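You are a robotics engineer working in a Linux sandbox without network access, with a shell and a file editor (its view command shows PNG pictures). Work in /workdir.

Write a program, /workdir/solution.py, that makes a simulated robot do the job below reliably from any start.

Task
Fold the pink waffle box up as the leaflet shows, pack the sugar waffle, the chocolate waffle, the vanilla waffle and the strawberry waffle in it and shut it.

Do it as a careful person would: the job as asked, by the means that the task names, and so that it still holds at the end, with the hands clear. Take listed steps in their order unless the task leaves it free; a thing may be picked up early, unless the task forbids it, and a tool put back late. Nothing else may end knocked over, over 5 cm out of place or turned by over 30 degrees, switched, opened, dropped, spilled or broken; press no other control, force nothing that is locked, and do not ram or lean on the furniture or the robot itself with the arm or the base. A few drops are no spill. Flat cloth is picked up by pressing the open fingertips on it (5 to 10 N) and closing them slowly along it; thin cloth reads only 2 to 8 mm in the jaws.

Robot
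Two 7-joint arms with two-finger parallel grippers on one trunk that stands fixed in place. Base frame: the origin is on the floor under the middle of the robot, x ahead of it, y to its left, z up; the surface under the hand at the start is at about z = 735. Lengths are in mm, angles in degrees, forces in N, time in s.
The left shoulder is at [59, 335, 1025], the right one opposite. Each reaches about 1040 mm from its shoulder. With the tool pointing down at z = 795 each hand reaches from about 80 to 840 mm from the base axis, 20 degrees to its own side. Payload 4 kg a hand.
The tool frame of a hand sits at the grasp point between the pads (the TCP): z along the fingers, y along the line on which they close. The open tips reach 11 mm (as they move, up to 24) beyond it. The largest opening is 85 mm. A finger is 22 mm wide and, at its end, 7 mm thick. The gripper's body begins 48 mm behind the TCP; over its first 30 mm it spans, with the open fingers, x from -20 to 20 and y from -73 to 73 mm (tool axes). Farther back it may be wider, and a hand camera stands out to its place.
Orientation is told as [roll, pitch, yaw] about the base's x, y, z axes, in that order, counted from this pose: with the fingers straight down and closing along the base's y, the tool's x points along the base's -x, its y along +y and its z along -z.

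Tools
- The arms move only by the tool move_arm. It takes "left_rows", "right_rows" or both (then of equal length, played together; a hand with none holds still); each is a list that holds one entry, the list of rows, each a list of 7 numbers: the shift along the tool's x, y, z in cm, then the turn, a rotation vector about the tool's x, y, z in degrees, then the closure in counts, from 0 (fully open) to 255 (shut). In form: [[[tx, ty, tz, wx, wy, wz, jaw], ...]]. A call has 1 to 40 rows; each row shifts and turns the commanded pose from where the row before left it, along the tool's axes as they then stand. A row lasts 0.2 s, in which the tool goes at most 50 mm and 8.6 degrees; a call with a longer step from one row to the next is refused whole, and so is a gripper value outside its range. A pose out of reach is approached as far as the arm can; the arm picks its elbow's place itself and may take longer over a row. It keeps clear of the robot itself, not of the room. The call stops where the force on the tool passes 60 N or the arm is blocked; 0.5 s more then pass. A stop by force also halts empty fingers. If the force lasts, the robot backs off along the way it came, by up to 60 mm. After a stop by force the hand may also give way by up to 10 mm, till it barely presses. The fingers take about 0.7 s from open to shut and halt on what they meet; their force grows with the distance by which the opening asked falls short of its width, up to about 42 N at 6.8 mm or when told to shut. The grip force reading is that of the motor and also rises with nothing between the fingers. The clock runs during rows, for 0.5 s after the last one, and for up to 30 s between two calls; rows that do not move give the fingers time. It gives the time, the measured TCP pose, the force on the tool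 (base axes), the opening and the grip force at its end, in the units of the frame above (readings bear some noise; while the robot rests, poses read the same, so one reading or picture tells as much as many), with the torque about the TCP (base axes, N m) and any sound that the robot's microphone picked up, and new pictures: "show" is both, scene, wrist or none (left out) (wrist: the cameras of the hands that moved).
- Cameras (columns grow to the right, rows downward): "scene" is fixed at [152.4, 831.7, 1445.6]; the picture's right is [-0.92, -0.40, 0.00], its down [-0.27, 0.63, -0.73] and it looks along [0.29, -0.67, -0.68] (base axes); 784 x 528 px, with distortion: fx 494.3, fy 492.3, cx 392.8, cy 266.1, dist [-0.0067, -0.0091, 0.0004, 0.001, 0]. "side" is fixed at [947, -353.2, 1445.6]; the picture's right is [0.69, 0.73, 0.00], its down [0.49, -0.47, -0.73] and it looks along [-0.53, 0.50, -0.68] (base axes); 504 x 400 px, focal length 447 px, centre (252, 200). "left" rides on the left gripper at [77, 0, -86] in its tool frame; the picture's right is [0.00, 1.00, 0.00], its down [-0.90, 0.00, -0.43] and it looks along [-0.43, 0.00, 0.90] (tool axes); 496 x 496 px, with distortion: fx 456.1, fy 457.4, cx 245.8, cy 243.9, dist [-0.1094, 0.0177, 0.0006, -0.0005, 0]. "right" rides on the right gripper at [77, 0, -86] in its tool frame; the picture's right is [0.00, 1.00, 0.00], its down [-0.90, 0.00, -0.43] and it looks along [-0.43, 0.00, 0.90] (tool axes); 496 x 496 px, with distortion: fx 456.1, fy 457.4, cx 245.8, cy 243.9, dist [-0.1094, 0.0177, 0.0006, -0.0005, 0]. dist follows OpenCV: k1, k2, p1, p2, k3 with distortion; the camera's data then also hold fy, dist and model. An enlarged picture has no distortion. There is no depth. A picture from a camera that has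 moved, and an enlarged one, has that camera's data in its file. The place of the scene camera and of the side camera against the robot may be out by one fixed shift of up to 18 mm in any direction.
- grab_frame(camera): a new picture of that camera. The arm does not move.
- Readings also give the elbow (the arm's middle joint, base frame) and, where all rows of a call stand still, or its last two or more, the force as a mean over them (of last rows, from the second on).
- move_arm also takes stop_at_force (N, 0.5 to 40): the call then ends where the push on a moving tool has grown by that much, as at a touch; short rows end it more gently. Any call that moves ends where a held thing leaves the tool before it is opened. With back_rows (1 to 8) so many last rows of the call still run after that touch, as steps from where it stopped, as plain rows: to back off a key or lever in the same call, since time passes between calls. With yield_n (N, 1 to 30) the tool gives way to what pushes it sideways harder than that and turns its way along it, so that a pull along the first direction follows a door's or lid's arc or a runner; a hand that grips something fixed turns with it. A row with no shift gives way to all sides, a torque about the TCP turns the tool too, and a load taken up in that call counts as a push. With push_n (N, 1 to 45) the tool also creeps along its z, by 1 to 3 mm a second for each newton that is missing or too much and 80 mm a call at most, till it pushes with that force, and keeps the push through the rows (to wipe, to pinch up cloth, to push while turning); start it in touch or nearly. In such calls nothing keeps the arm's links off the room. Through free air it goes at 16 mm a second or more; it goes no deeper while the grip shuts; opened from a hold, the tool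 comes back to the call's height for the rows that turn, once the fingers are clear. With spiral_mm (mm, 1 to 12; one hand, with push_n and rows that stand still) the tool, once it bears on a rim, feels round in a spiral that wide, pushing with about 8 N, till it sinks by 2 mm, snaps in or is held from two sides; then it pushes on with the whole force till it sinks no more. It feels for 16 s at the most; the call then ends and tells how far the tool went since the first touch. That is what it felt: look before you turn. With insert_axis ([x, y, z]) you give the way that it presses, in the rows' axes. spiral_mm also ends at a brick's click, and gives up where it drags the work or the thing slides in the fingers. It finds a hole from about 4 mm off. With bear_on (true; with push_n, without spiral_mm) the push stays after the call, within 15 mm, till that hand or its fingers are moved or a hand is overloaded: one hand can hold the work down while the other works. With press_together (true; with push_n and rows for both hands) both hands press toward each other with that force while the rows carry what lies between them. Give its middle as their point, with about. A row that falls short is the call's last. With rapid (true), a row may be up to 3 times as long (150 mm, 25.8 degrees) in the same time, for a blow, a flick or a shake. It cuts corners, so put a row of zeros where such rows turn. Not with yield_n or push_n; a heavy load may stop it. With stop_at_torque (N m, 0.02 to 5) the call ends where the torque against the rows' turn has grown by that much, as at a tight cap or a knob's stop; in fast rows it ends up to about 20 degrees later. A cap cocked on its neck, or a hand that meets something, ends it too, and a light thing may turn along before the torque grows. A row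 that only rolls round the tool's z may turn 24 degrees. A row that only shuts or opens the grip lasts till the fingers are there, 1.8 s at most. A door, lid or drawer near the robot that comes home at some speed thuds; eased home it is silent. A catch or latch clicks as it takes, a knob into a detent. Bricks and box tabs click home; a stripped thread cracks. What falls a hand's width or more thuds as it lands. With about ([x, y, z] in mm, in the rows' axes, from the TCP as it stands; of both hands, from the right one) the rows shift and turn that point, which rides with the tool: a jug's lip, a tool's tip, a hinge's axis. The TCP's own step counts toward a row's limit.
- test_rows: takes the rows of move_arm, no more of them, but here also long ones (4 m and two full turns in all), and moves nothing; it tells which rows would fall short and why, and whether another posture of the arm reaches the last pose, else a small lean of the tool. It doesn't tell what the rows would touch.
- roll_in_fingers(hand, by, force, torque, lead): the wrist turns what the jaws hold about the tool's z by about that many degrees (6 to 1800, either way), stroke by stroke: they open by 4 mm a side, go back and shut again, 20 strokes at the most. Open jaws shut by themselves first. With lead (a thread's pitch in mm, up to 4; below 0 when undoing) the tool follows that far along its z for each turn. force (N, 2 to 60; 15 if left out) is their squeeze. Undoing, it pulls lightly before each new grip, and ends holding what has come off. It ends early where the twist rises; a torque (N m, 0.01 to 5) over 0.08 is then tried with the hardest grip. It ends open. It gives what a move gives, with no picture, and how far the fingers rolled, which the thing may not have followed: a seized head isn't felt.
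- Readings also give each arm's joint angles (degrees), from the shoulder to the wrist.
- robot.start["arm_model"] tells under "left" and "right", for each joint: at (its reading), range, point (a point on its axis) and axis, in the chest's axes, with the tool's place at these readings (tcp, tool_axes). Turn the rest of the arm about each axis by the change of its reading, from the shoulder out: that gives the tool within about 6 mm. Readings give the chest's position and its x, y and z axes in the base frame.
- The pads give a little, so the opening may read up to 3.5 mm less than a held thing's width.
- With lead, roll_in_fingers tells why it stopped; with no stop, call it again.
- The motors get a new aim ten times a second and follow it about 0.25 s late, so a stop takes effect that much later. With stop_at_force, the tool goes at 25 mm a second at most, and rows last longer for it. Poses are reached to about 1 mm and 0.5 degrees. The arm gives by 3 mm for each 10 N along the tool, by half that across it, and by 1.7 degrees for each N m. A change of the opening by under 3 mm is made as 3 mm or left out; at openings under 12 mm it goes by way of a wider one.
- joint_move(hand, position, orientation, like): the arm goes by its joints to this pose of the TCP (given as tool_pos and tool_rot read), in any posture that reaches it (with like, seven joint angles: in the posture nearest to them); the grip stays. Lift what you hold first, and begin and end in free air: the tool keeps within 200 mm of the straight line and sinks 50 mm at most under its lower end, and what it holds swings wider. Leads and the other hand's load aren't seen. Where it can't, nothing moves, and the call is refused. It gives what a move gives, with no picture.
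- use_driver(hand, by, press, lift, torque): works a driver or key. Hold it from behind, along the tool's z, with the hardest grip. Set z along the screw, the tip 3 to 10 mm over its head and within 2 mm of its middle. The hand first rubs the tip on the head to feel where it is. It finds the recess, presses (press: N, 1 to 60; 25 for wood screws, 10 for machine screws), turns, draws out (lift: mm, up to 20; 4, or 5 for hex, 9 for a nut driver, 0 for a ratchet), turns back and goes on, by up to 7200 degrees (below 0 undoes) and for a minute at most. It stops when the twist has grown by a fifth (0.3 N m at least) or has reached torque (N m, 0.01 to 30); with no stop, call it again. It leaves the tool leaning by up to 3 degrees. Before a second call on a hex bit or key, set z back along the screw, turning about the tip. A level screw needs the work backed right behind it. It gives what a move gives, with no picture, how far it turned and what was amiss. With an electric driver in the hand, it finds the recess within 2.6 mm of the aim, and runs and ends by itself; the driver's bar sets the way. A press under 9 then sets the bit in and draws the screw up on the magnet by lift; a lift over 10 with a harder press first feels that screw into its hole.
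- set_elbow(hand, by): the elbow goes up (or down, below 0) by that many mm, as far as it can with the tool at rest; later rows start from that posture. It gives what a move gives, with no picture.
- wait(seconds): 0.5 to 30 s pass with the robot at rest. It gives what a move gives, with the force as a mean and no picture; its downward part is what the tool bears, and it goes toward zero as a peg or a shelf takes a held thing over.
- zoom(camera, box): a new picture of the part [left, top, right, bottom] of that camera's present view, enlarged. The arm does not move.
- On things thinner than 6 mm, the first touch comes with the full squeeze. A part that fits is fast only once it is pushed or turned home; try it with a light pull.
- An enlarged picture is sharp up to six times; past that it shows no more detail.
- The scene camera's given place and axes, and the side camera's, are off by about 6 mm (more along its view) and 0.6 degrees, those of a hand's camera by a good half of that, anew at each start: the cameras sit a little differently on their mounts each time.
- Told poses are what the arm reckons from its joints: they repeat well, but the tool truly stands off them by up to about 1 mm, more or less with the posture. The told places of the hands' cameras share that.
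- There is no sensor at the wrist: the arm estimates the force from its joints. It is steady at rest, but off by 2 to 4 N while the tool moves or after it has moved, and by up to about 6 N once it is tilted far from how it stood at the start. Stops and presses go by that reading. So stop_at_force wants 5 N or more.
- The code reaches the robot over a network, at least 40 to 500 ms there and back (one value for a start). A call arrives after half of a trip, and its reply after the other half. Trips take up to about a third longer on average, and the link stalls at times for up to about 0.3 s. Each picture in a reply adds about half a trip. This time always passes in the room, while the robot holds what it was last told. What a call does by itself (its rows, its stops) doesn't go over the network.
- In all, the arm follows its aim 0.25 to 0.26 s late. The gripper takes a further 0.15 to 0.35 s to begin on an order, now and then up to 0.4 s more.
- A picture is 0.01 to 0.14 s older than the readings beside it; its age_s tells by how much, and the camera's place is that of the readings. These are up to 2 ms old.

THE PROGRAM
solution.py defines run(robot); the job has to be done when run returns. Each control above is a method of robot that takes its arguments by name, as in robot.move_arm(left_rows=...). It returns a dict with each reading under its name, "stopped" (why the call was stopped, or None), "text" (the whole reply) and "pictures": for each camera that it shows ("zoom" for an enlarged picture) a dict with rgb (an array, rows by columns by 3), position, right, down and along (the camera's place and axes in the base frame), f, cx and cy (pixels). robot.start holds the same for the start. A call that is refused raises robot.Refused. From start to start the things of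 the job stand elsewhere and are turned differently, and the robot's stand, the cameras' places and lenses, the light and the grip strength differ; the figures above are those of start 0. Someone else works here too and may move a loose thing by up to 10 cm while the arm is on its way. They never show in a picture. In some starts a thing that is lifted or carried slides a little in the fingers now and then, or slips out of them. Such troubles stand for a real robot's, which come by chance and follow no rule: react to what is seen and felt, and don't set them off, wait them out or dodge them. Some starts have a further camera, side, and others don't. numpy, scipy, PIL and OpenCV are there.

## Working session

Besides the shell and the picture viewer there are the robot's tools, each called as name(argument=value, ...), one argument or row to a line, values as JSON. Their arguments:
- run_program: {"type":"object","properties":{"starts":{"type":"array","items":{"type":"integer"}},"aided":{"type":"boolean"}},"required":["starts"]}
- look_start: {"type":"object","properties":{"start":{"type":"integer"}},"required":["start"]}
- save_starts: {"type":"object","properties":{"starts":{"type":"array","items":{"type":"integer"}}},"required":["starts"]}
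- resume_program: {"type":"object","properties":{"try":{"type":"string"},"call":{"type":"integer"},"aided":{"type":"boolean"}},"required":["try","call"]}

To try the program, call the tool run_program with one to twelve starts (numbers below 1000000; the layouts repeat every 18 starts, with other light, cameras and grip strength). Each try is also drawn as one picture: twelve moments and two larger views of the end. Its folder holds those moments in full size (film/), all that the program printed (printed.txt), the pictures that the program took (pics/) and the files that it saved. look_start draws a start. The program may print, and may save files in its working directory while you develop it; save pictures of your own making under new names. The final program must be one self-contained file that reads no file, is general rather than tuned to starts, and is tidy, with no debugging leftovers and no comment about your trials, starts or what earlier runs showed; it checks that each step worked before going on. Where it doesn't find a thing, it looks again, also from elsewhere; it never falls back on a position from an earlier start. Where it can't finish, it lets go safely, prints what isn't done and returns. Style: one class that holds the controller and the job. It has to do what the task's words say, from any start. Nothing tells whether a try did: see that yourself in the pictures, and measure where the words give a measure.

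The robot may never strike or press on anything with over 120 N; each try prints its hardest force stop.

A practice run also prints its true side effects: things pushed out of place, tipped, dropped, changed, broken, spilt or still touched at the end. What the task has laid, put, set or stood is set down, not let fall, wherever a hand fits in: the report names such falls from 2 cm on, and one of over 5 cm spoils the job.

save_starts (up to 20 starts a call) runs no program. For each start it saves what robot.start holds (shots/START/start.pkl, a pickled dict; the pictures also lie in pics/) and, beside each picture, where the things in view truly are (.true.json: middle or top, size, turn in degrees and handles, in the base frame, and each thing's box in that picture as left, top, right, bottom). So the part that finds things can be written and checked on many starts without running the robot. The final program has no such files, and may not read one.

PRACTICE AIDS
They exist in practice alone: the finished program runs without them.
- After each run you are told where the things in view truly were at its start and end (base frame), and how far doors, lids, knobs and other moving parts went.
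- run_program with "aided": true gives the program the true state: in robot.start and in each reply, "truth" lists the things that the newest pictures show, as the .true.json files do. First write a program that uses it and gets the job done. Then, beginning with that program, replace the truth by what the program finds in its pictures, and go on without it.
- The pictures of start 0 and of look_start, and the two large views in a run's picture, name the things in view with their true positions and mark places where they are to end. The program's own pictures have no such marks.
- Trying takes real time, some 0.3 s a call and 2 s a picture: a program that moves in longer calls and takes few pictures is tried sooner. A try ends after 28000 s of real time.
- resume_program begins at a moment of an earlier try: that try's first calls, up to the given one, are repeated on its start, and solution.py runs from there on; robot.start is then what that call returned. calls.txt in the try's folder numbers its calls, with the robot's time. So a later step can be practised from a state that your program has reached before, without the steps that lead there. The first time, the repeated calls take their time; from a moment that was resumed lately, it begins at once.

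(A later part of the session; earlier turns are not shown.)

View /workdir/runs/112_start6014/film.png

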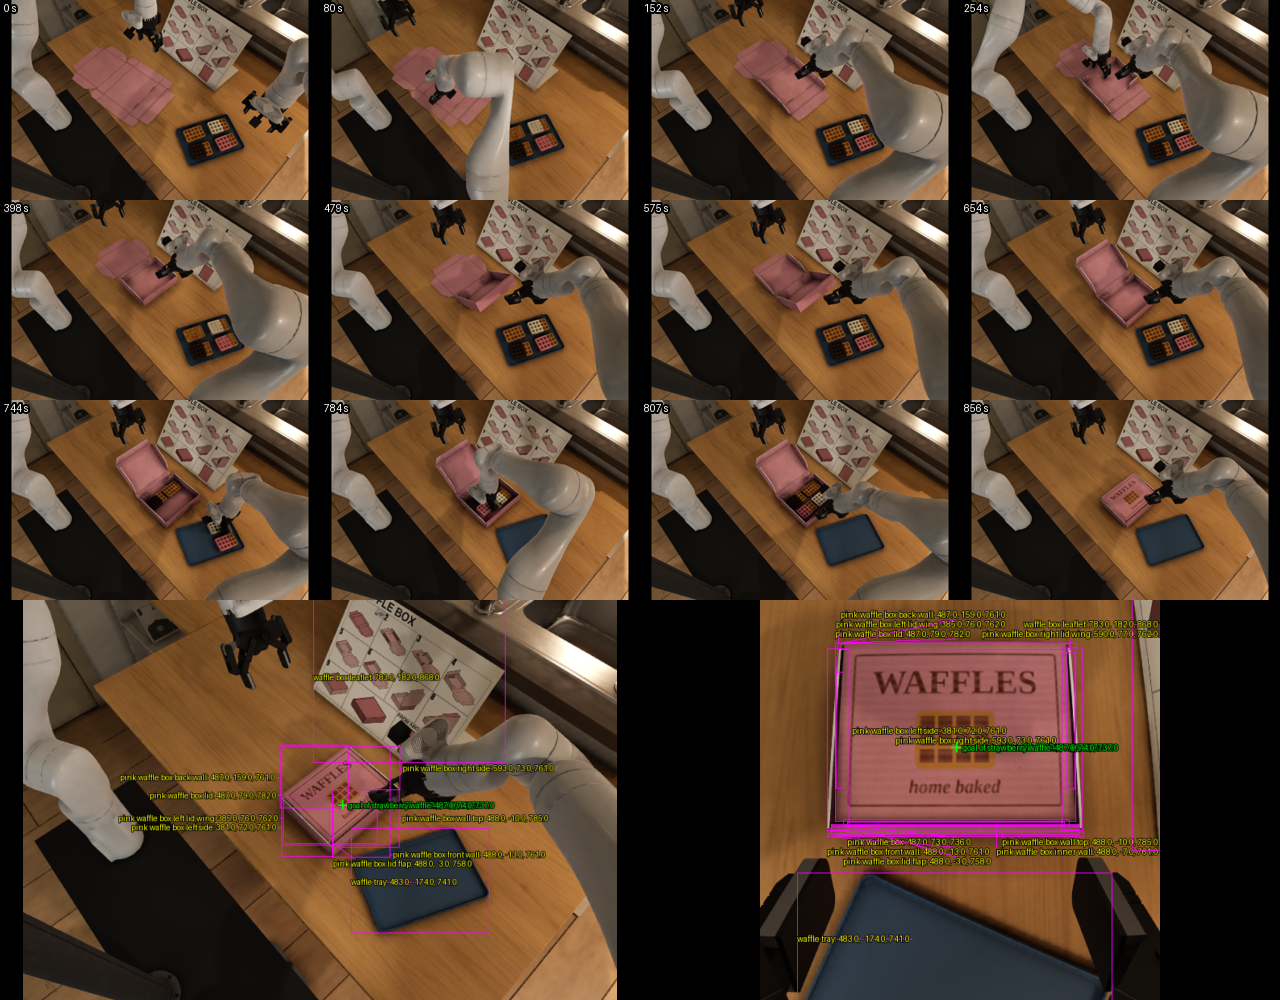

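run_program(
  starts=[7002,7003,7004,7005,7006,7007,7008,7009,7010],
)

```text
start 7002: the program ran to its end; ended at 701 s after 459 calls; force stops 0; side effects: none; picture: runs/113_start7002/film.png
truly, at the start (base frame, mm): pink waffle box middle [414.0, 246.0, 736.0], turned -14.0 degrees; sugar waffle middle [491.0, -229.0, 749.0], turned -38.0 degrees; pink waffle box inside top [414.0, 248.0, 737.0], turned -14.0 degrees; chocolate waffle middle [540.0, -171.0, 749.0], turned -43.0 degrees; vanilla waffle middle [404.0, -156.0, 749.0], turned -41.0 degrees; strawberry waffle middle [452.0, -98.0, 749.0], turned -37.0 degrees; pink waffle box right side middle [541.0, 214.0, 736.0], turned to 0.0 degrees (shut 90.0, open 0.0); pink waffle box right front ear middle [513.0, 106.0, 736.0], turned to -0.0 degrees (shut 90.0, open 0.0); pink waffle box right back ear middle [567.0, 320.0, 736.0], turned to 0.0 degrees (shut 90.0, open 0.0); pink waffle box front wall middle [387.0, 140.0, 736.0], turned to -0.0 degrees (shut 90.0, open 0.0); pink waffle box wall top middle [380.0, 113.0, 736.0], turned to -0.0 degrees (shut 90.0, open 0.0); pink waffle box back wall middle [441.0, 353.0, 736.0], turned to -0.0 degrees (shut 90.0, open 0.0); pink waffle box inner wall middle [374.0, 88.0, 736.0], turned to -0.0 degrees (shut 90.0, open 0.0); waffle tray middle [472.0, -164.0, 741.0], turned -130.0 degrees; waffle box leaflet middle [789.0, 128.0, 868.0], turned -86.0 degrees; pink waffle box left side middle [287.0, 278.0, 736.0], turned to 0.0 degrees (shut 90.0, open 0.0)
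truly, at the end (base frame, mm): pink waffle box middle [489.0, 101.0, 736.0], turned 1.0 degrees; pink waffle box inside top [489.0, 102.0, 737.0], turned 1.0 degrees; pink waffle box wall top middle [490.0, 18.0, 785.0], turned to 84.5 degrees (shut 90.0, open 0.0); pink waffle box front wall middle [490.0, 15.0, 761.0], turned to 89.4 degrees (shut 90.0, open 0.0); pink waffle box inner wall middle [490.0, 21.0, 762.0], turned to 94.6 degrees (shut 90.0, open 0.0); pink waffle box lid flap middle [490.0, 25.0, 758.0], turned to 85.1 degrees (shut 90.0, open 0.0); pink waffle box lid middle [489.0, 107.0, 782.0], turned to 94.7 degrees (shut 90.0, open 0.0); pink waffle box left lid wing middle [387.0, 103.0, 762.0], turned to 90.4 degrees (shut 90.0, open 0.0); pink waffle box left side middle [383.0, 100.0, 761.0], turned to 89.6 degrees (shut 90.0, open 0.0); pink waffle box right lid wing middle [592.0, 106.0, 762.0], turned to 88.3 degrees (shut 90.0, open 0.0); pink waffle box right side middle [596.0, 102.0, 761.0], turned to 89.8 degrees (shut 90.0, open 0.0); pink waffle box back wall middle [488.0, 187.0, 761.0], turned to 87.6 degrees (shut 90.0, open 0.0); waffle tray middle [472.0, -164.0, 741.0], turned -130.0 degrees; waffle box leaflet middle [789.0, 128.0, 868.0], turned -86.0 degrees
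truly, parts that move: pink waffle box right side turns from 90 (shut) to 0 (open) degrees: 0 at the start, 0 to 139.9 on the way, 89.8 at the end; pink waffle box right front ear turns from 90 (shut) to 0 (open) degrees: -0 at the start, -8.5 to 145.2 on the way, 89.6 at the end; pink waffle box right back ear turns from 90 (shut) to 0 (open) degrees: 0 at the start, -8.5 to 149 on the way, 89.4 at the end; pink waffle box front wall turns from 90 (shut) to 0 (open) degrees: -0 at the start, -0 to 89.8 on the way, 89.4 at the end; pink waffle box wall top turns from 90 (shut) to 0 (open) degrees: -0 at the start, -0 to 97 on the way, 84.5 at the end; pink waffle box back wall turns from 90 (shut) to 0 (open) degrees: -0 at the start, -0 to 90.5 on the way, 87.6 at the end; pink waffle box inner wall turns from 90 (shut) to 0 (open) degrees: -0 at the start, -0 to 108.4 on the way, 94.6 at the end; pink waffle box left side turns from 90 (shut) to 0 (open) degrees: 0 at the start, 0 to 143.4 on the way, 89.6 at the end
The box is folded, packed and shut.

start 7003: the program ran to its end; ended at 832 s after 461 calls; force stops 0; side effects: none; picture: runs/113_start7003/film.png
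truly, at the start (base frame, mm): pink waffle box middle [380.0, 149.0, 736.0], turned -6.0 degrees; sugar waffle middle [392.0, -152.0, 749.0], turned 135.0 degrees; pink waffle box inside top [380.0, 150.0, 737.0], turned -6.0 degrees; chocolate waffle middle [336.0, -204.0, 749.0], turned 130.0 degrees; vanilla waffle middle [470.0, -235.0, 749.0], turned 132.0 degrees; strawberry waffle middle [415.0, -287.0, 749.0], turned 136.0 degrees; waffle box leaflet middle [738.0, 118.0, 868.0], turned -92.0 degrees; waffle tray middle [403.0, -219.0, 741.0], turned 43.0 degrees; pink waffle box right front ear middle [498.0, 24.0, 736.0], turned to -0.0 degrees (shut 90.0, open 0.0); pink waffle box right side middle [510.0, 136.0, 736.0], turned to 0.0 degrees (shut 90.0, open 0.0); pink waffle box front wall middle [368.0, 39.0, 736.0], turned to -0.0 degrees (shut 90.0, open 0.0); pink waffle box wall top middle [366.0, 13.0, 736.0], turned to -0.0 degrees (shut 90.0, open 0.0); pink waffle box inner wall middle [363.0, -14.0, 736.0], turned to -0.0 degrees (shut 90.0, open 0.0); pink waffle box right back ear middle [521.0, 244.0, 736.0], turned to 0.0 degrees (shut 90.0, open 0.0); pink waffle box back wall middle [391.0, 258.0, 736.0], turned to -0.0 degrees (shut 90.0, open 0.0)
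truly, at the end (base frame, mm): pink waffle box inside top [487.0, 50.0, 737.0], turned -1.0 degrees; pink waffle box wall top middle [486.0, -34.0, 785.0], turned to 85.2 degrees (shut 90.0, open 0.0); pink waffle box front wall middle [486.0, -37.0, 761.0], turned to 89.4 degrees (shut 90.0, open 0.0); pink waffle box inner wall middle [486.0, -31.0, 761.0], turned to 93.9 degrees (shut 90.0, open 0.0); pink waffle box lid flap middle [486.0, -27.0, 758.0], turned to 85.1 degrees (shut 90.0, open 0.0); pink waffle box lid middle [487.0, 55.0, 782.0], turned to 94.7 degrees (shut 90.0, open 0.0); pink waffle box left lid wing middle [385.0, 53.0, 762.0], turned to 90.9 degrees (shut 90.0, open 0.0); pink waffle box right lid wing middle [589.0, 52.0, 762.0], turned to 88.7 degrees (shut 90.0, open 0.0); pink waffle box right side middle [593.0, 48.0, 761.0], turned to 90.2 degrees (shut 90.0, open 0.0); pink waffle box left side middle [380.0, 50.0, 761.0], turned to 89.6 degrees (shut 90.0, open 0.0); pink waffle box back wall middle [487.0, 135.0, 761.0], turned to 87.6 degrees (shut 90.0, open 0.0); waffle tray middle [403.0, -219.0, 741.0], turned 43.0 degrees; waffle box leaflet middle [738.0, 118.0, 868.0], turned -92.0 degrees
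truly, parts that move: pink waffle box right front ear turns from 90 (shut) to 0 (open) degrees: -0 at the start, -12 to 144 on the way, 89.6 at the end; pink waffle box right side turns from 90 (shut) to 0 (open) degrees: 0 at the start, 0 to 141.6 on the way, 90.2 at the end; pink waffle box front wall turns from 90 (shut) to 0 (open) degrees: -0 at the start, -0 to 90.8 on the way, 89.4 at the end; pink waffle box wall top turns from 90 (shut) to 0 (open) degrees: -0 at the start, -0 to 98.9 on the way, 85.2 at the end; pink waffle box inner wall turns from 90 (shut) to 0 (open) degrees: -0 at the start, -0 to 107.4 on the way, 93.9 at the end; pink waffle box right back ear turns from 90 (shut) to 0 (open) degrees: 0 at the start, -12 to 149.9 on the way, 89.5 at the end; pink waffle box back wall turns from 90 (shut) to 0 (open) degrees: -0 at the start, -0 to 90.9 on the way, 87.6 at the end; pink waffle box left back ear turns from 90 (shut) to 0 (open) degrees: 0 at the start, -13.9 to 153.4 on the way, 89.6 at the end
The box is folded, packed and shut.

start 7004: the program ran to its end; ended at 923 s after 488 calls; force stops 0; side effects: none; picture: runs/113_start7004/film.png
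truly, at the start (base frame, mm): pink waffle box middle [400.0, 254.0, 736.0], turned 9.0 degrees; sugar waffle middle [447.0, -116.0, 749.0], turned 158.0 degrees; pink waffle box inside top [400.0, 255.0, 737.0], turned 9.0 degrees; chocolate waffle middle [416.0, -185.0, 749.0], turned 153.0 degrees; vanilla waffle middle [551.0, -162.0, 749.0], turned 155.0 degrees; strawberry waffle middle [520.0, -232.0, 749.0], turned 159.0 degrees; pink waffle box front wall middle [417.0, 145.0, 736.0], turned to -0.0 degrees (shut 90.0, open 0.0); waffle tray middle [483.0, -174.0, 741.0], turned 66.0 degrees; pink waffle box wall top middle [422.0, 118.0, 736.0], turned to -0.0 degrees (shut 90.0, open 0.0); pink waffle box inner wall middle [426.0, 92.0, 736.0], turned to -0.0 degrees (shut 90.0, open 0.0); pink waffle box right front ear middle [546.0, 164.0, 736.0], turned to -0.0 degrees (shut 90.0, open 0.0); pink waffle box left front ear middle [289.0, 123.0, 736.0], turned to -0.0 degrees (shut 90.0, open 0.0); pink waffle box right side middle [529.0, 274.0, 736.0], turned to 0.0 degrees (shut 90.0, open 0.0); pink waffle box left side middle [271.0, 233.0, 736.0], turned to 0.0 degrees (shut 90.0, open 0.0); pink waffle box back wall middle [383.0, 362.0, 736.0], turned to -0.0 degrees (shut 90.0, open 0.0); pink waffle box right back ear middle [511.0, 382.0, 736.0], turned to 0.0 degrees (shut 90.0, open 0.0)
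truly, at the end (base frame, mm): pink waffle box middle [494.0, 81.0, 736.0], turned 0.0 degrees; pink waffle box inside top [494.0, 82.0, 737.0], turned 0.0 degrees; pink waffle box wall top middle [495.0, -2.0, 785.0], turned to 85.3 degrees (shut 90.0, open 0.0); pink waffle box front wall middle [495.0, -5.0, 761.0], turned to 89.4 degrees (shut 90.0, open 0.0); pink waffle box inner wall middle [495.0, 1.0, 761.0], turned to 93.9 degrees (shut 90.0, open 0.0); pink waffle box lid flap middle [495.0, 5.0, 758.0], turned to 85.1 degrees (shut 90.0, open 0.0); pink waffle box lid middle [494.0, 87.0, 782.0], turned to 94.7 degrees (shut 90.0, open 0.0); pink waffle box right lid wing middle [597.0, 85.0, 762.0], turned to 88.8 degrees (shut 90.0, open 0.0); pink waffle box left lid wing middle [392.0, 84.0, 762.0], turned to 90.5 degrees (shut 90.0, open 0.0); pink waffle box right side middle [600.0, 81.0, 761.0], turned to 90.2 degrees (shut 90.0, open 0.0); pink waffle box left side middle [388.0, 80.0, 761.0], turned to 89.6 degrees (shut 90.0, open 0.0); pink waffle box back wall middle [494.0, 167.0, 761.0], turned to 87.6 degrees (shut 90.0, open 0.0); waffle tray middle [483.0, -174.0, 741.0], turned 66.0 degrees; waffle box leaflet middle [783.0, 182.0, 868.0], turned -90.0 degrees
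truly, parts that move: pink waffle box front wall turns from 90 (shut) to 0 (open) degrees: -0 at the start, -0 to 90.6 on the way, 89.4 at the end; pink waffle box wall top turns from 90 (shut) to 0 (open) degrees: -0 at the start, -0 to 99.7 on the way, 85.3 at the end; pink waffle box inner wall turns from 90 (shut) to 0 (open) degrees: -0 at the start, -0 to 107.7 on the way, 93.9 at the end; pink waffle box right front ear turns from 90 (shut) to 0 (open) degrees: -0 at the start, -12.6 to 147.3 on the way, 89.6 at the end; pink waffle box left front ear turns from 90 (shut) to 0 (open) degrees: -0 at the start, -13.4 to 149.8 on the way, 89.6 at the end; pink waffle box right side turns from 90 (shut) to 0 (open) degrees: 0 at the start, 0 to 141.9 on the way, 90.2 at the end; pink waffle box left side turns from 90 (shut) to 0 (open) degrees: 0 at the start, 0 to 142.3 on the way, 89.6 at the end; pink waffle box back wall turns from 90 (shut) to 0 (open) degrees: -0 at the start, -0.3 to 90.9 on the way, 87.6 at the end
The box is folded, packed and shut.

start 7005: the program ran to its end; ended at 779 s after 491 calls; force stops 0; side effects: none; picture: runs/113_start7005/film.png
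truly, at the start (base frame, mm): pink waffle box middle [447.0, 351.0, 736.0], turned 9.0 degrees; sugar waffle middle [344.0, -9.0, 749.0], turned 174.0 degrees; pink waffle box inside top [447.0, 352.0, 737.0], turned 9.0 degrees; chocolate waffle middle [333.0, -84.0, 749.0], turned 169.0 degrees; vanilla waffle middle [457.0, -24.0, 749.0], turned 171.0 degrees; strawberry waffle middle [446.0, -100.0, 749.0], turned 175.0 degrees; pink waffle box right side middle [576.0, 371.0, 736.0], turned to 0.0 degrees (shut 90.0, open 0.0); pink waffle box back wall middle [430.0, 460.0, 736.0], turned to -0.0 degrees (shut 90.0, open 0.0); pink waffle box right back ear middle [559.0, 479.0, 736.0], turned to 0.0 degrees (shut 90.0, open 0.0); pink waffle box front wall middle [464.0, 242.0, 736.0], turned to -0.0 degrees (shut 90.0, open 0.0); waffle tray middle [395.0, -54.0, 741.0], turned 82.0 degrees; pink waffle box right front ear middle [593.0, 260.0, 736.0], turned to -0.0 degrees (shut 90.0, open 0.0); pink waffle box wall top middle [468.0, 215.0, 736.0], turned to -0.0 degrees (shut 90.0, open 0.0); pink waffle box inner wall middle [472.0, 189.0, 736.0], turned to -0.0 degrees (shut 90.0, open 0.0); pink waffle box left side middle [318.0, 331.0, 736.0], turned to 0.0 degrees (shut 90.0, open 0.0); waffle box leaflet middle [792.0, 296.0, 868.0], turned -91.0 degrees
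truly, at the end (base frame, mm): pink waffle box inside top [468.0, 141.0, 737.0], turned -3.0 degrees; pink waffle box wall top middle [464.0, 57.0, 785.0], turned to 85.1 degrees (shut 90.0, open 0.0); pink waffle box front wall middle [464.0, 54.0, 761.0], turned to 89.4 degrees (shut 90.0, open 0.0); pink waffle box inner wall middle [464.0, 60.0, 761.0], turned to 94.0 degrees (shut 90.0, open 0.0); pink waffle box lid flap middle [465.0, 64.0, 758.0], turned to 85.1 degrees (shut 90.0, open 0.0); pink waffle box lid middle [468.0, 146.0, 782.0], turned to 94.7 degrees (shut 90.0, open 0.0); waffle tray middle [395.0, -54.0, 741.0], turned 82.0 degrees; pink waffle box left lid wing middle [366.0, 148.0, 762.0], turned to 90.6 degrees (shut 90.0, open 0.0); pink waffle box right lid wing middle [570.0, 139.0, 762.0], turned to 90.0 degrees (shut 90.0, open 0.0); pink waffle box left side middle [362.0, 145.0, 761.0], turned to 89.6 degrees (shut 90.0, open 0.0); pink waffle box right side middle [574.0, 135.0, 761.0], turned to 89.9 degrees (shut 90.0, open 0.0); pink waffle box back wall middle [472.0, 226.0, 761.0], turned to 87.6 degrees (shut 90.0, open 0.0); waffle box leaflet middle [792.0, 296.0, 868.0], turned -91.0 degrees
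truly, parts that move: pink waffle box right side turns from 90 (shut) to 0 (open) degrees: 0 at the start, 0 to 141.3 on the way, 89.9 at the end; pink waffle box back wall turns from 90 (shut) to 0 (open) degrees: -0 at the start, -0.2 to 91 on the way, 87.6 at the end; pink waffle box right back ear turns from 90 (shut) to 0 (open) degrees: 0 at the start, -11.3 to 147.5 on the way, 89.4 at the end; pink waffle box front wall turns from 90 (shut) to 0 (open) degrees: -0 at the start, -0 to 90.5 on the way, 89.4 at the end; pink waffle box right front ear turns from 90 (shut) to 0 (open) degrees: -0 at the start, -11.3 to 145.5 on the way, 89.6 at the end; pink waffle box wall top turns from 90 (shut) to 0 (open) degrees: -0 at the start, -0 to 99.6 on the way, 85.1 at the end; pink waffle box inner wall turns from 90 (shut) to 0 (open) degrees: -0 at the start, -0 to 107.9 on the way, 94 at the end; pink waffle box left side turns from 90 (shut) to 0 (open) degrees: 0 at the start, 0 to 143.4 on the way, 89.6 at the end
The box is folded, packed and shut.

start 7006: the program ran to its end; ended at 776 s after 478 calls; force stops 0; side effects: none; picture: runs/113_start7006/film.png
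truly, at the start (base frame, mm): pink waffle box middle [415.0, 73.0, 736.0], turned -7.0 degrees; sugar waffle middle [476.0, -308.0, 749.0], turned 18.0 degrees; pink waffle box inside top [416.0, 74.0, 737.0], turned -7.0 degrees; chocolate waffle middle [455.0, -235.0, 749.0], turned 13.0 degrees; vanilla waffle middle [366.0, -340.0, 749.0], turned 15.0 degrees; strawberry waffle middle [346.0, -266.0, 749.0], turned 19.0 degrees; pink waffle box front wall middle [402.0, -36.0, 736.0], turned to -0.0 degrees (shut 90.0, open 0.0); pink waffle box left side middle [286.0, 89.0, 736.0], turned to 0.0 degrees (shut 90.0, open 0.0); pink waffle box wall top middle [399.0, -63.0, 736.0], turned to -0.0 degrees (shut 90.0, open 0.0); pink waffle box left front ear middle [272.0, -22.0, 736.0], turned to -0.0 degrees (shut 90.0, open 0.0); pink waffle box inner wall middle [395.0, -90.0, 736.0], turned to -0.0 degrees (shut 90.0, open 0.0); pink waffle box back wall middle [429.0, 182.0, 736.0], turned to -0.0 degrees (shut 90.0, open 0.0); pink waffle box right side middle [545.0, 57.0, 736.0], turned to 0.0 degrees (shut 90.0, open 0.0); pink waffle box left back ear middle [299.0, 197.0, 736.0], turned to 0.0 degrees (shut 90.0, open 0.0); pink waffle box right front ear middle [531.0, -54.0, 736.0], turned to -0.0 degrees (shut 90.0, open 0.0); pink waffle box right back ear middle [558.0, 165.0, 736.0], turned to 0.0 degrees (shut 90.0, open 0.0)
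truly, at the end (base frame, mm): pink waffle box inside top [447.0, -47.0, 737.0], turned 0.0 degrees; pink waffle box wall top middle [447.0, -131.0, 785.0], turned to 83.9 degrees (shut 90.0, open 0.0); pink waffle box front wall middle [447.0, -134.0, 761.0], turned to 89.4 degrees (shut 90.0, open 0.0); pink waffle box inner wall middle [447.0, -128.0, 762.0], turned to 95.2 degrees (shut 90.0, open 0.0); pink waffle box lid flap middle [447.0, -124.0, 759.0], turned to 85.5 degrees (shut 90.0, open 0.0); pink waffle box lid middle [447.0, -42.0, 782.0], turned to 94.3 degrees (shut 90.0, open 0.0); pink waffle box left lid wing middle [344.0, -45.0, 763.0], turned to 89.0 degrees (shut 90.0, open 0.0); pink waffle box right lid wing middle [549.0, -44.0, 763.0], turned to 89.2 degrees (shut 90.0, open 0.0); pink waffle box left side middle [341.0, -49.0, 761.0], turned to 89.5 degrees (shut 90.0, open 0.0); pink waffle box right side middle [553.0, -48.0, 761.0], turned to 90.8 degrees (shut 90.0, open 0.0); waffle tray middle [411.0, -287.0, 741.0], turned -74.0 degrees; pink waffle box back wall middle [447.0, 38.0, 761.0], turned to 87.5 degrees (shut 90.0, open 0.0); waffle box leaflet middle [733.0, 135.0, 868.0], turned -93.0 degrees
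truly, parts that move: pink waffle box front wall turns from 90 (shut) to 0 (open) degrees: -0 at the start, -0 to 90.6 on the way, 89.4 at the end; pink waffle box left side turns from 90 (shut) to 0 (open) degrees: 0 at the start, 0 to 141.4 on the way, 89.5 at the end; pink waffle box wall top turns from 90 (shut) to 0 (open) degrees: -0 at the start, -0 to 99.9 on the way, 83.9 at the end; pink waffle box left front ear turns from 90 (shut) to 0 (open) degrees: -0 at the start, -11.7 to 149 on the way, 89.6 at the end; pink waffle box inner wall turns from 90 (shut) to 0 (open) degrees: -0 at the start, -0 to 108.3 on the way, 95.2 at the end; pink waffle box back wall turns from 90 (shut) to 0 (open) degrees: -0 at the start, -0 to 91 on the way, 87.5 at the end; pink waffle box right side turns from 90 (shut) to 0 (open) degrees: 0 at the start, 0 to 141.7 on the way, 90.8 at the end; pink waffle box left back ear turns from 90 (shut) to 0 (open) degrees: 0 at the start, -11.6 to 146.9 on the way, 89.5 at the end
Trying again: the waffle is not where it should be.
The box is folded, packed and shut.

start 7007: the program ran to its end; ended at 751 s after 491 calls; force stops 0; side effects: none; picture: runs/113_start7007/film.png
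truly, at the start (base frame, mm): pink waffle box middle [349.0, 253.0, 736.0], turned -7.0 degrees; sugar waffle middle [437.0, -159.0, 749.0], turned 56.0 degrees; pink waffle box inside top [350.0, 255.0, 737.0], turned -7.0 degrees; chocolate waffle middle [376.0, -114.0, 749.0], turned 51.0 degrees; vanilla waffle middle [369.0, -251.0, 749.0], turned 53.0 degrees; strawberry waffle middle [308.0, -206.0, 749.0], turned 57.0 degrees; pink waffle box right back ear middle [492.0, 345.0, 736.0], turned to 0.0 degrees (shut 90.0, open 0.0); pink waffle box right side middle [479.0, 237.0, 736.0], turned to 0.0 degrees (shut 90.0, open 0.0); waffle tray middle [372.0, -182.0, 741.0], turned -36.0 degrees; pink waffle box right lid wing middle [497.0, 455.0, 736.0], turned to 0.0 degrees (shut 90.0, open 0.0); pink waffle box right front ear middle [465.0, 126.0, 736.0], turned to -0.0 degrees (shut 90.0, open 0.0); pink waffle box back wall middle [363.0, 362.0, 736.0], turned to -0.0 degrees (shut 90.0, open 0.0); waffle box leaflet middle [739.0, 102.0, 868.0], turned -87.0 degrees; pink waffle box lid middle [376.0, 467.0, 736.0], turned to 0.0 degrees (shut 90.0, open 0.0); pink waffle box front wall middle [335.0, 144.0, 736.0], turned to -0.0 degrees (shut 90.0, open 0.0); pink waffle box wall top middle [332.0, 117.0, 736.0], turned to -0.0 degrees (shut 90.0, open 0.0)
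truly, at the end (base frame, mm): pink waffle box inside top [489.0, 83.0, 737.0], turned 0.0 degrees; pink waffle box wall top middle [490.0, -2.0, 785.0], turned to 84.7 degrees (shut 90.0, open 0.0); pink waffle box front wall middle [490.0, -5.0, 761.0], turned to 89.4 degrees (shut 90.0, open 0.0); pink waffle box inner wall middle [490.0, 1.0, 761.0], turned to 94.4 degrees (shut 90.0, open 0.0); pink waffle box lid flap middle [490.0, 5.0, 759.0], turned to 85.5 degrees (shut 90.0, open 0.0); pink waffle box lid middle [489.0, 87.0, 782.0], turned to 94.3 degrees (shut 90.0, open 0.0); pink waffle box left lid wing middle [387.0, 85.0, 763.0], turned to 89.9 degrees (shut 90.0, open 0.0); pink waffle box right lid wing middle [592.0, 85.0, 763.0], turned to 90.5 degrees (shut 90.0, open 0.0); pink waffle box left side middle [383.0, 81.0, 761.0], turned to 89.5 degrees (shut 90.0, open 0.0); pink waffle box right side middle [596.0, 81.0, 761.0], turned to 90.1 degrees (shut 90.0, open 0.0); pink waffle box back wall middle [489.0, 168.0, 761.0], turned to 87.6 degrees (shut 90.0, open 0.0); waffle tray middle [373.0, -182.0, 741.0], turned -36.0 degrees; waffle box leaflet middle [739.0, 102.0, 868.0], turned -87.0 degrees
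truly, parts that move: pink waffle box right back ear turns from 90 (shut) to 0 (open) degrees: 0 at the start, -14 to 146.5 on the way, 89.5 at the end; pink waffle box right side turns from 90 (shut) to 0 (open) degrees: 0 at the start, 0 to 142.6 on the way, 90.1 at the end; pink waffle box right lid wing turns from 90 (shut) to 0 (open) degrees: 0 at the start, 0 to 154.2 on the way, 90.5 at the end; pink waffle box right front ear turns from 90 (shut) to 0 (open) degrees: -0 at the start, -14.1 to 146.3 on the way, 89.6 at the end; pink waffle box back wall turns from 90 (shut) to 0 (open) degrees: -0 at the start, -0.1 to 90.9 on the way, 87.6 at the end; pink waffle box lid turns from 90 (shut) to 0 (open) degrees: 0 at the start, -0.8 to 94.3 on the way, 94.3 at the end; pink waffle box front wall turns from 90 (shut) to 0 (open) degrees: -0 at the start, -0 to 90.5 on the way, 89.4 at the end; pink waffle box wall top turns from 90 (shut) to 0 (open) degrees: -0 at the start, -0 to 99.9 on the way, 84.7 at the end
Trying again: a waffle has slipped out of the fingers.
The box is folded, packed and shut.

start 7008: the program ran to its end; ended at 833 s after 472 calls; force stops 0; side effects: none; picture: runs/113_start7008/film.png
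truly, at the start (base frame, mm): pink waffle box middle [450.0, 194.0, 736.0], turned -23.0 degrees; sugar waffle middle [549.0, -71.0, 749.0], turned 112.0 degrees; pink waffle box inside top [450.0, 195.0, 737.0], turned -23.0 degrees; chocolate waffle middle [478.0, -97.0, 749.0], turned 107.0 degrees; vanilla waffle middle [589.0, -178.0, 749.0], turned 109.0 degrees; strawberry waffle middle [518.0, -204.0, 749.0], turned 113.0 degrees; pink waffle box back wall middle [493.0, 295.0, 736.0], turned to -0.0 degrees (shut 90.0, open 0.0); pink waffle box right side middle [570.0, 143.0, 736.0], turned to 0.0 degrees (shut 90.0, open 0.0); pink waffle box right back ear middle [613.0, 243.0, 736.0], turned to 0.0 degrees (shut 90.0, open 0.0); pink waffle box front wall middle [407.0, 92.0, 736.0], turned to -0.0 degrees (shut 90.0, open 0.0); pink waffle box right front ear middle [526.0, 40.0, 736.0], turned to -0.0 degrees (shut 90.0, open 0.0); waffle tray middle [533.0, -138.0, 741.0], turned 20.0 degrees; pink waffle box wall top middle [396.0, 67.0, 736.0], turned to -0.0 degrees (shut 90.0, open 0.0); pink waffle box left side middle [330.0, 245.0, 736.0], turned to 0.0 degrees (shut 90.0, open 0.0); pink waffle box lid middle [534.0, 392.0, 736.0], turned to 0.0 degrees (shut 90.0, open 0.0); pink waffle box left back ear middle [373.0, 345.0, 736.0], turned to 0.0 degrees (shut 90.0, open 0.0)
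truly, at the end (base frame, mm): pink waffle box inside top [486.0, 127.0, 737.0], turned 0.0 degrees; pink waffle box wall top middle [487.0, 42.0, 785.0], turned to 84.6 degrees (shut 90.0, open 0.0); pink waffle box front wall middle [487.0, 40.0, 761.0], turned to 89.4 degrees (shut 90.0, open 0.0); pink waffle box inner wall middle [487.0, 46.0, 761.0], turned to 94.5 degrees (shut 90.0, open 0.0); pink waffle box lid flap middle [487.0, 50.0, 758.0], turned to 85.1 degrees (shut 90.0, open 0.0); pink waffle box lid middle [486.0, 132.0, 782.0], turned to 94.7 degrees (shut 90.0, open 0.0); pink waffle box left lid wing middle [384.0, 129.0, 762.0], turned to 90.1 degrees (shut 90.0, open 0.0); pink waffle box right lid wing middle [589.0, 130.0, 762.0], turned to 87.9 degrees (shut 90.0, open 0.0); pink waffle box left side middle [380.0, 125.0, 761.0], turned to 89.6 degrees (shut 90.0, open 0.0); pink waffle box right side middle [593.0, 126.0, 761.0], turned to 89.9 degrees (shut 90.0, open 0.0); pink waffle box back wall middle [486.0, 212.0, 761.0], turned to 87.6 degrees (shut 90.0, open 0.0); waffle tray middle [533.0, -138.0, 741.0], turned 20.0 degrees; pink waffle box left back ear middle [406.0, 208.0, 761.0], turned to 89.5 degrees (shut 90.0, open 0.0); waffle box leaflet middle [830.0, 238.0, 868.0], turned -94.0 degrees
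truly, parts that move: pink waffle box back wall turns from 90 (shut) to 0 (open) degrees: -0 at the start, -0.1 to 90.7 on the way, 87.6 at the end; pink waffle box right side turns from 90 (shut) to 0 (open) degrees: 0 at the start, 0 to 141.9 on the way, 89.9 at the end; pink waffle box right back ear turns from 90 (shut) to 0 (open) degrees: 0 at the start, -12.6 to 147.5 on the way, 89.4 at the end; pink waffle box front wall turns from 90 (shut) to 0 (open) degrees: -0 at the start, -0 to 90.6 on the way, 89.4 at the end; pink waffle box right front ear turns from 90 (shut) to 0 (open) degrees: -0 at the start, -12.7 to 145.8 on the way, 89.6 at the end; pink waffle box wall top turns from 90 (shut) to 0 (open) degrees: -0 at the start, -0 to 99.9 on the way, 84.6 at the end; pink waffle box left side turns from 90 (shut) to 0 (open) degrees: 0 at the start, 0 to 144 on the way, 89.6 at the end; pink waffle box lid turns from 90 (shut) to 0 (open) degrees: 0 at the start, -0.9 to 94.7 on the way, 94.7 at the end
The box is folded, packed and shut.

start 7009: the program ran to its end; ended at 839 s after 493 calls; force stops 0; side effects: none; picture: runs/113_start7009/film.png
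truly, at the start (base frame, mm): pink waffle box middle [417.0, 227.0, 736.0], turned 9.0 degrees; sugar waffle middle [411.0, -136.0, 749.0], turned 164.0 degrees; pink waffle box inside top [417.0, 229.0, 737.0], turned 9.0 degrees; chocolate waffle middle [388.0, -208.0, 749.0], turned 159.0 degrees; vanilla waffle middle [520.0, -170.0, 749.0], turned 161.0 degrees; strawberry waffle middle [497.0, -243.0, 749.0], turned 165.0 degrees; waffle tray middle [454.0, -189.0, 741.0], turned 72.0 degrees; pink waffle box right side middle [546.0, 247.0, 736.0], turned to 0.0 degrees (shut 90.0, open 0.0); pink waffle box right front ear middle [563.0, 137.0, 736.0], turned to -0.0 degrees (shut 90.0, open 0.0); pink waffle box right back ear middle [529.0, 355.0, 736.0], turned to 0.0 degrees (shut 90.0, open 0.0); pink waffle box front wall middle [434.0, 119.0, 736.0], turned to -0.0 degrees (shut 90.0, open 0.0); pink waffle box back wall middle [401.0, 336.0, 736.0], turned to -0.0 degrees (shut 90.0, open 0.0); pink waffle box wall top middle [438.0, 92.0, 736.0], turned to -0.0 degrees (shut 90.0, open 0.0); pink waffle box inner wall middle [442.0, 65.0, 736.0], turned to -0.0 degrees (shut 90.0, open 0.0); pink waffle box left side middle [288.0, 208.0, 736.0], turned to 0.0 degrees (shut 90.0, open 0.0); waffle box leaflet middle [795.0, 197.0, 868.0], turned -77.0 degrees
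truly, at the end (base frame, mm): pink waffle box inside top [485.0, 37.0, 737.0], turned 1.0 degrees; pink waffle box inner wall middle [487.0, -66.0, 784.0], turned to 62.0 degrees (shut 90.0, open 0.0); pink waffle box wall top middle [487.0, -88.0, 770.0], turned to 51.2 degrees (shut 90.0, open 0.0); pink waffle box lid flap middle [487.0, -43.0, 758.0], turned to 77.8 degrees (shut 90.0, open 0.0); pink waffle box front wall middle [487.0, -69.0, 752.0], turned to 39.3 degrees (shut 90.0, open 0.0); pink waffle box right front ear middle [564.0, -48.0, 761.0], turned to 86.3 degrees (shut 90.0, open 0.0); pink waffle box left front ear middle [409.0, -50.0, 761.0], turned to 86.3 degrees (shut 90.0, open 0.0); pink waffle box lid middle [485.0, 42.0, 781.0], turned to 94.7 degrees (shut 90.0, open 0.0); waffle tray middle [454.0, -189.0, 741.0], turned 72.0 degrees; pink waffle box left lid wing middle [384.0, 38.0, 762.0], turned to 91.7 degrees (shut 90.0, open 0.0); pink waffle box right lid wing middle [588.0, 41.0, 762.0], turned to 89.3 degrees (shut 90.0, open 0.0); pink waffle box right side middle [592.0, 37.0, 761.0], turned to 89.6 degrees (shut 90.0, open 0.0); pink waffle box left side middle [379.0, 34.0, 761.0], turned to 89.6 degrees (shut 90.0, open 0.0); pink waffle box back wall middle [484.0, 122.0, 761.0], turned to 87.7 degrees (shut 90.0, open 0.0); waffle box leaflet middle [795.0, 197.0, 868.0], turned -77.0 degrees
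truly, parts that move: pink waffle box right side turns from 90 (shut) to 0 (open) degrees: 0 at the start, 0 to 142 on the way, 89.6 at the end; pink waffle box right front ear turns from 90 (shut) to 0 (open) degrees: -0 at the start, -12.7 to 146.1 on the way, 86.3 at the end; pink waffle box right back ear turns from 90 (shut) to 0 (open) degrees: 0 at the start, -12.7 to 148.9 on the way, 90.8 at the end; pink waffle box front wall turns from 90 (shut) to 0 (open) degrees: -0 at the start, -0 to 89.8 on the way, 39.3 at the end; pink waffle box back wall turns from 90 (shut) to 0 (open) degrees: -0 at the start, -0.1 to 91.3 on the way, 87.7 at the end; pink waffle box wall top turns from 90 (shut) to 0 (open) degrees: -0 at the start, -0 to 98.1 on the way, 51.2 at the end; pink waffle box inner wall turns from 90 (shut) to 0 (open) degrees: -0 at the start, -0 to 109.3 on the way, 62 at the end; pink waffle box left side turns from 90 (shut) to 0 (open) degrees: 0 at the start, 0 to 143.7 on the way, 89.6 at the end
Trying again: a waffle has slipped out of the fingers.
The box is folded, packed and shut.

start 7010: the program ran to its end; ended at 777 s after 472 calls; force stops 0; side effects: none; picture: runs/113_start7010/film.png
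truly, at the start (base frame, mm): pink waffle box middle [407.0, 234.0, 736.0], turned -18.0 degrees; sugar waffle middle [494.0, -220.0, 749.0], turned -43.0 degrees; pink waffle box inside top [408.0, 235.0, 737.0], turned -18.0 degrees; chocolate waffle middle [548.0, -166.0, 749.0], turned -48.0 degrees; vanilla waffle middle [413.0, -140.0, 749.0], turned -46.0 degrees; strawberry waffle middle [467.0, -86.0, 749.0], turned -42.0 degrees; waffle tray middle [480.0, -153.0, 741.0], turned -135.0 degrees; pink waffle box right front ear middle [496.0, 87.0, 736.0], turned to -0.0 degrees (shut 90.0, open 0.0); pink waffle box front wall middle [373.0, 130.0, 736.0], turned to -0.0 degrees (shut 90.0, open 0.0); pink waffle box wall top middle [364.0, 104.0, 736.0], turned to -0.0 degrees (shut 90.0, open 0.0); pink waffle box inner wall middle [356.0, 78.0, 736.0], turned to -0.0 degrees (shut 90.0, open 0.0); pink waffle box right side middle [531.0, 193.0, 736.0], turned to 0.0 degrees (shut 90.0, open 0.0); pink waffle box left front ear middle [249.0, 169.0, 736.0], turned to -0.0 degrees (shut 90.0, open 0.0); pink waffle box right back ear middle [566.0, 297.0, 736.0], turned to 0.0 degrees (shut 90.0, open 0.0); pink waffle box back wall middle [442.0, 338.0, 736.0], turned to -0.0 degrees (shut 90.0, open 0.0); pink waffle box left side middle [283.0, 275.0, 736.0], turned to 0.0 degrees (shut 90.0, open 0.0)
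truly, at the end (base frame, mm): pink waffle box middle [482.0, 105.0, 736.0], turned -3.0 degrees; pink waffle box inside top [483.0, 106.0, 737.0], turned -3.0 degrees; pink waffle box wall top middle [479.0, 22.0, 785.0], turned to 84.8 degrees (shut 90.0, open 0.0); pink waffle box front wall middle [479.0, 19.0, 761.0], turned to 89.4 degrees (shut 90.0, open 0.0); pink waffle box inner wall middle [479.0, 25.0, 761.0], turned to 94.3 degrees (shut 90.0, open 0.0); pink waffle box lid flap middle [479.0, 29.0, 758.0], turned to 85.1 degrees (shut 90.0, open 0.0); pink waffle box lid middle [483.0, 111.0, 782.0], turned to 94.7 degrees (shut 90.0, open 0.0); pink waffle box left lid wing middle [381.0, 113.0, 762.0], turned to 90.8 degrees (shut 90.0, open 0.0); pink waffle box left side middle [376.0, 109.0, 761.0], turned to 89.6 degrees (shut 90.0, open 0.0); pink waffle box right lid wing middle [585.0, 104.0, 762.0], turned to 89.3 degrees (shut 90.0, open 0.0); pink waffle box back wall middle [486.0, 191.0, 761.0], turned to 87.6 degrees (shut 90.0, open 0.0); pink waffle box right side middle [588.0, 100.0, 761.0], turned to 90.5 degrees (shut 90.0, open 0.0); waffle tray middle [480.0, -153.0, 741.0], turned -135.0 degrees; waffle box leaflet middle [787.0, 79.0, 868.0], turned -96.0 degrees
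truly, parts that move: pink waffle box right front ear turns from 90 (shut) to 0 (open) degrees: -0 at the start, -13.1 to 146.2 on the way, 89.6 at the end; pink waffle box front wall turns from 90 (shut) to 0 (open) degrees: -0 at the start, -0 to 90.6 on the way, 89.4 at the end; pink waffle box wall top turns from 90 (shut) to 0 (open) degrees: -0 at the start, -0 to 99.9 on the way, 84.8 at the end; pink waffle box inner wall turns from 90 (shut) to 0 (open) degrees: -0 at the start, -0 to 107.6 on the way, 94.3 at the end; pink waffle box right side turns from 90 (shut) to 0 (open) degrees: 0 at the start, 0 to 142.1 on the way, 90.5 at the end; pink waffle box left front ear turns from 90 (shut) to 0 (open) degrees: -0 at the start, -19.9 to 146.6 on the way, 89.6 at the end; pink waffle box right back ear turns from 90 (shut) to 0 (open) degrees: 0 at the start, -13 to 146.5 on the way, 89.5 at the end; pink waffle box back wall turns from 90 (shut) to 0 (open) degrees: -0 at the start, -0 to 91.1 on the way, 87.6 at the end
The box is folded, packed and shut.
```

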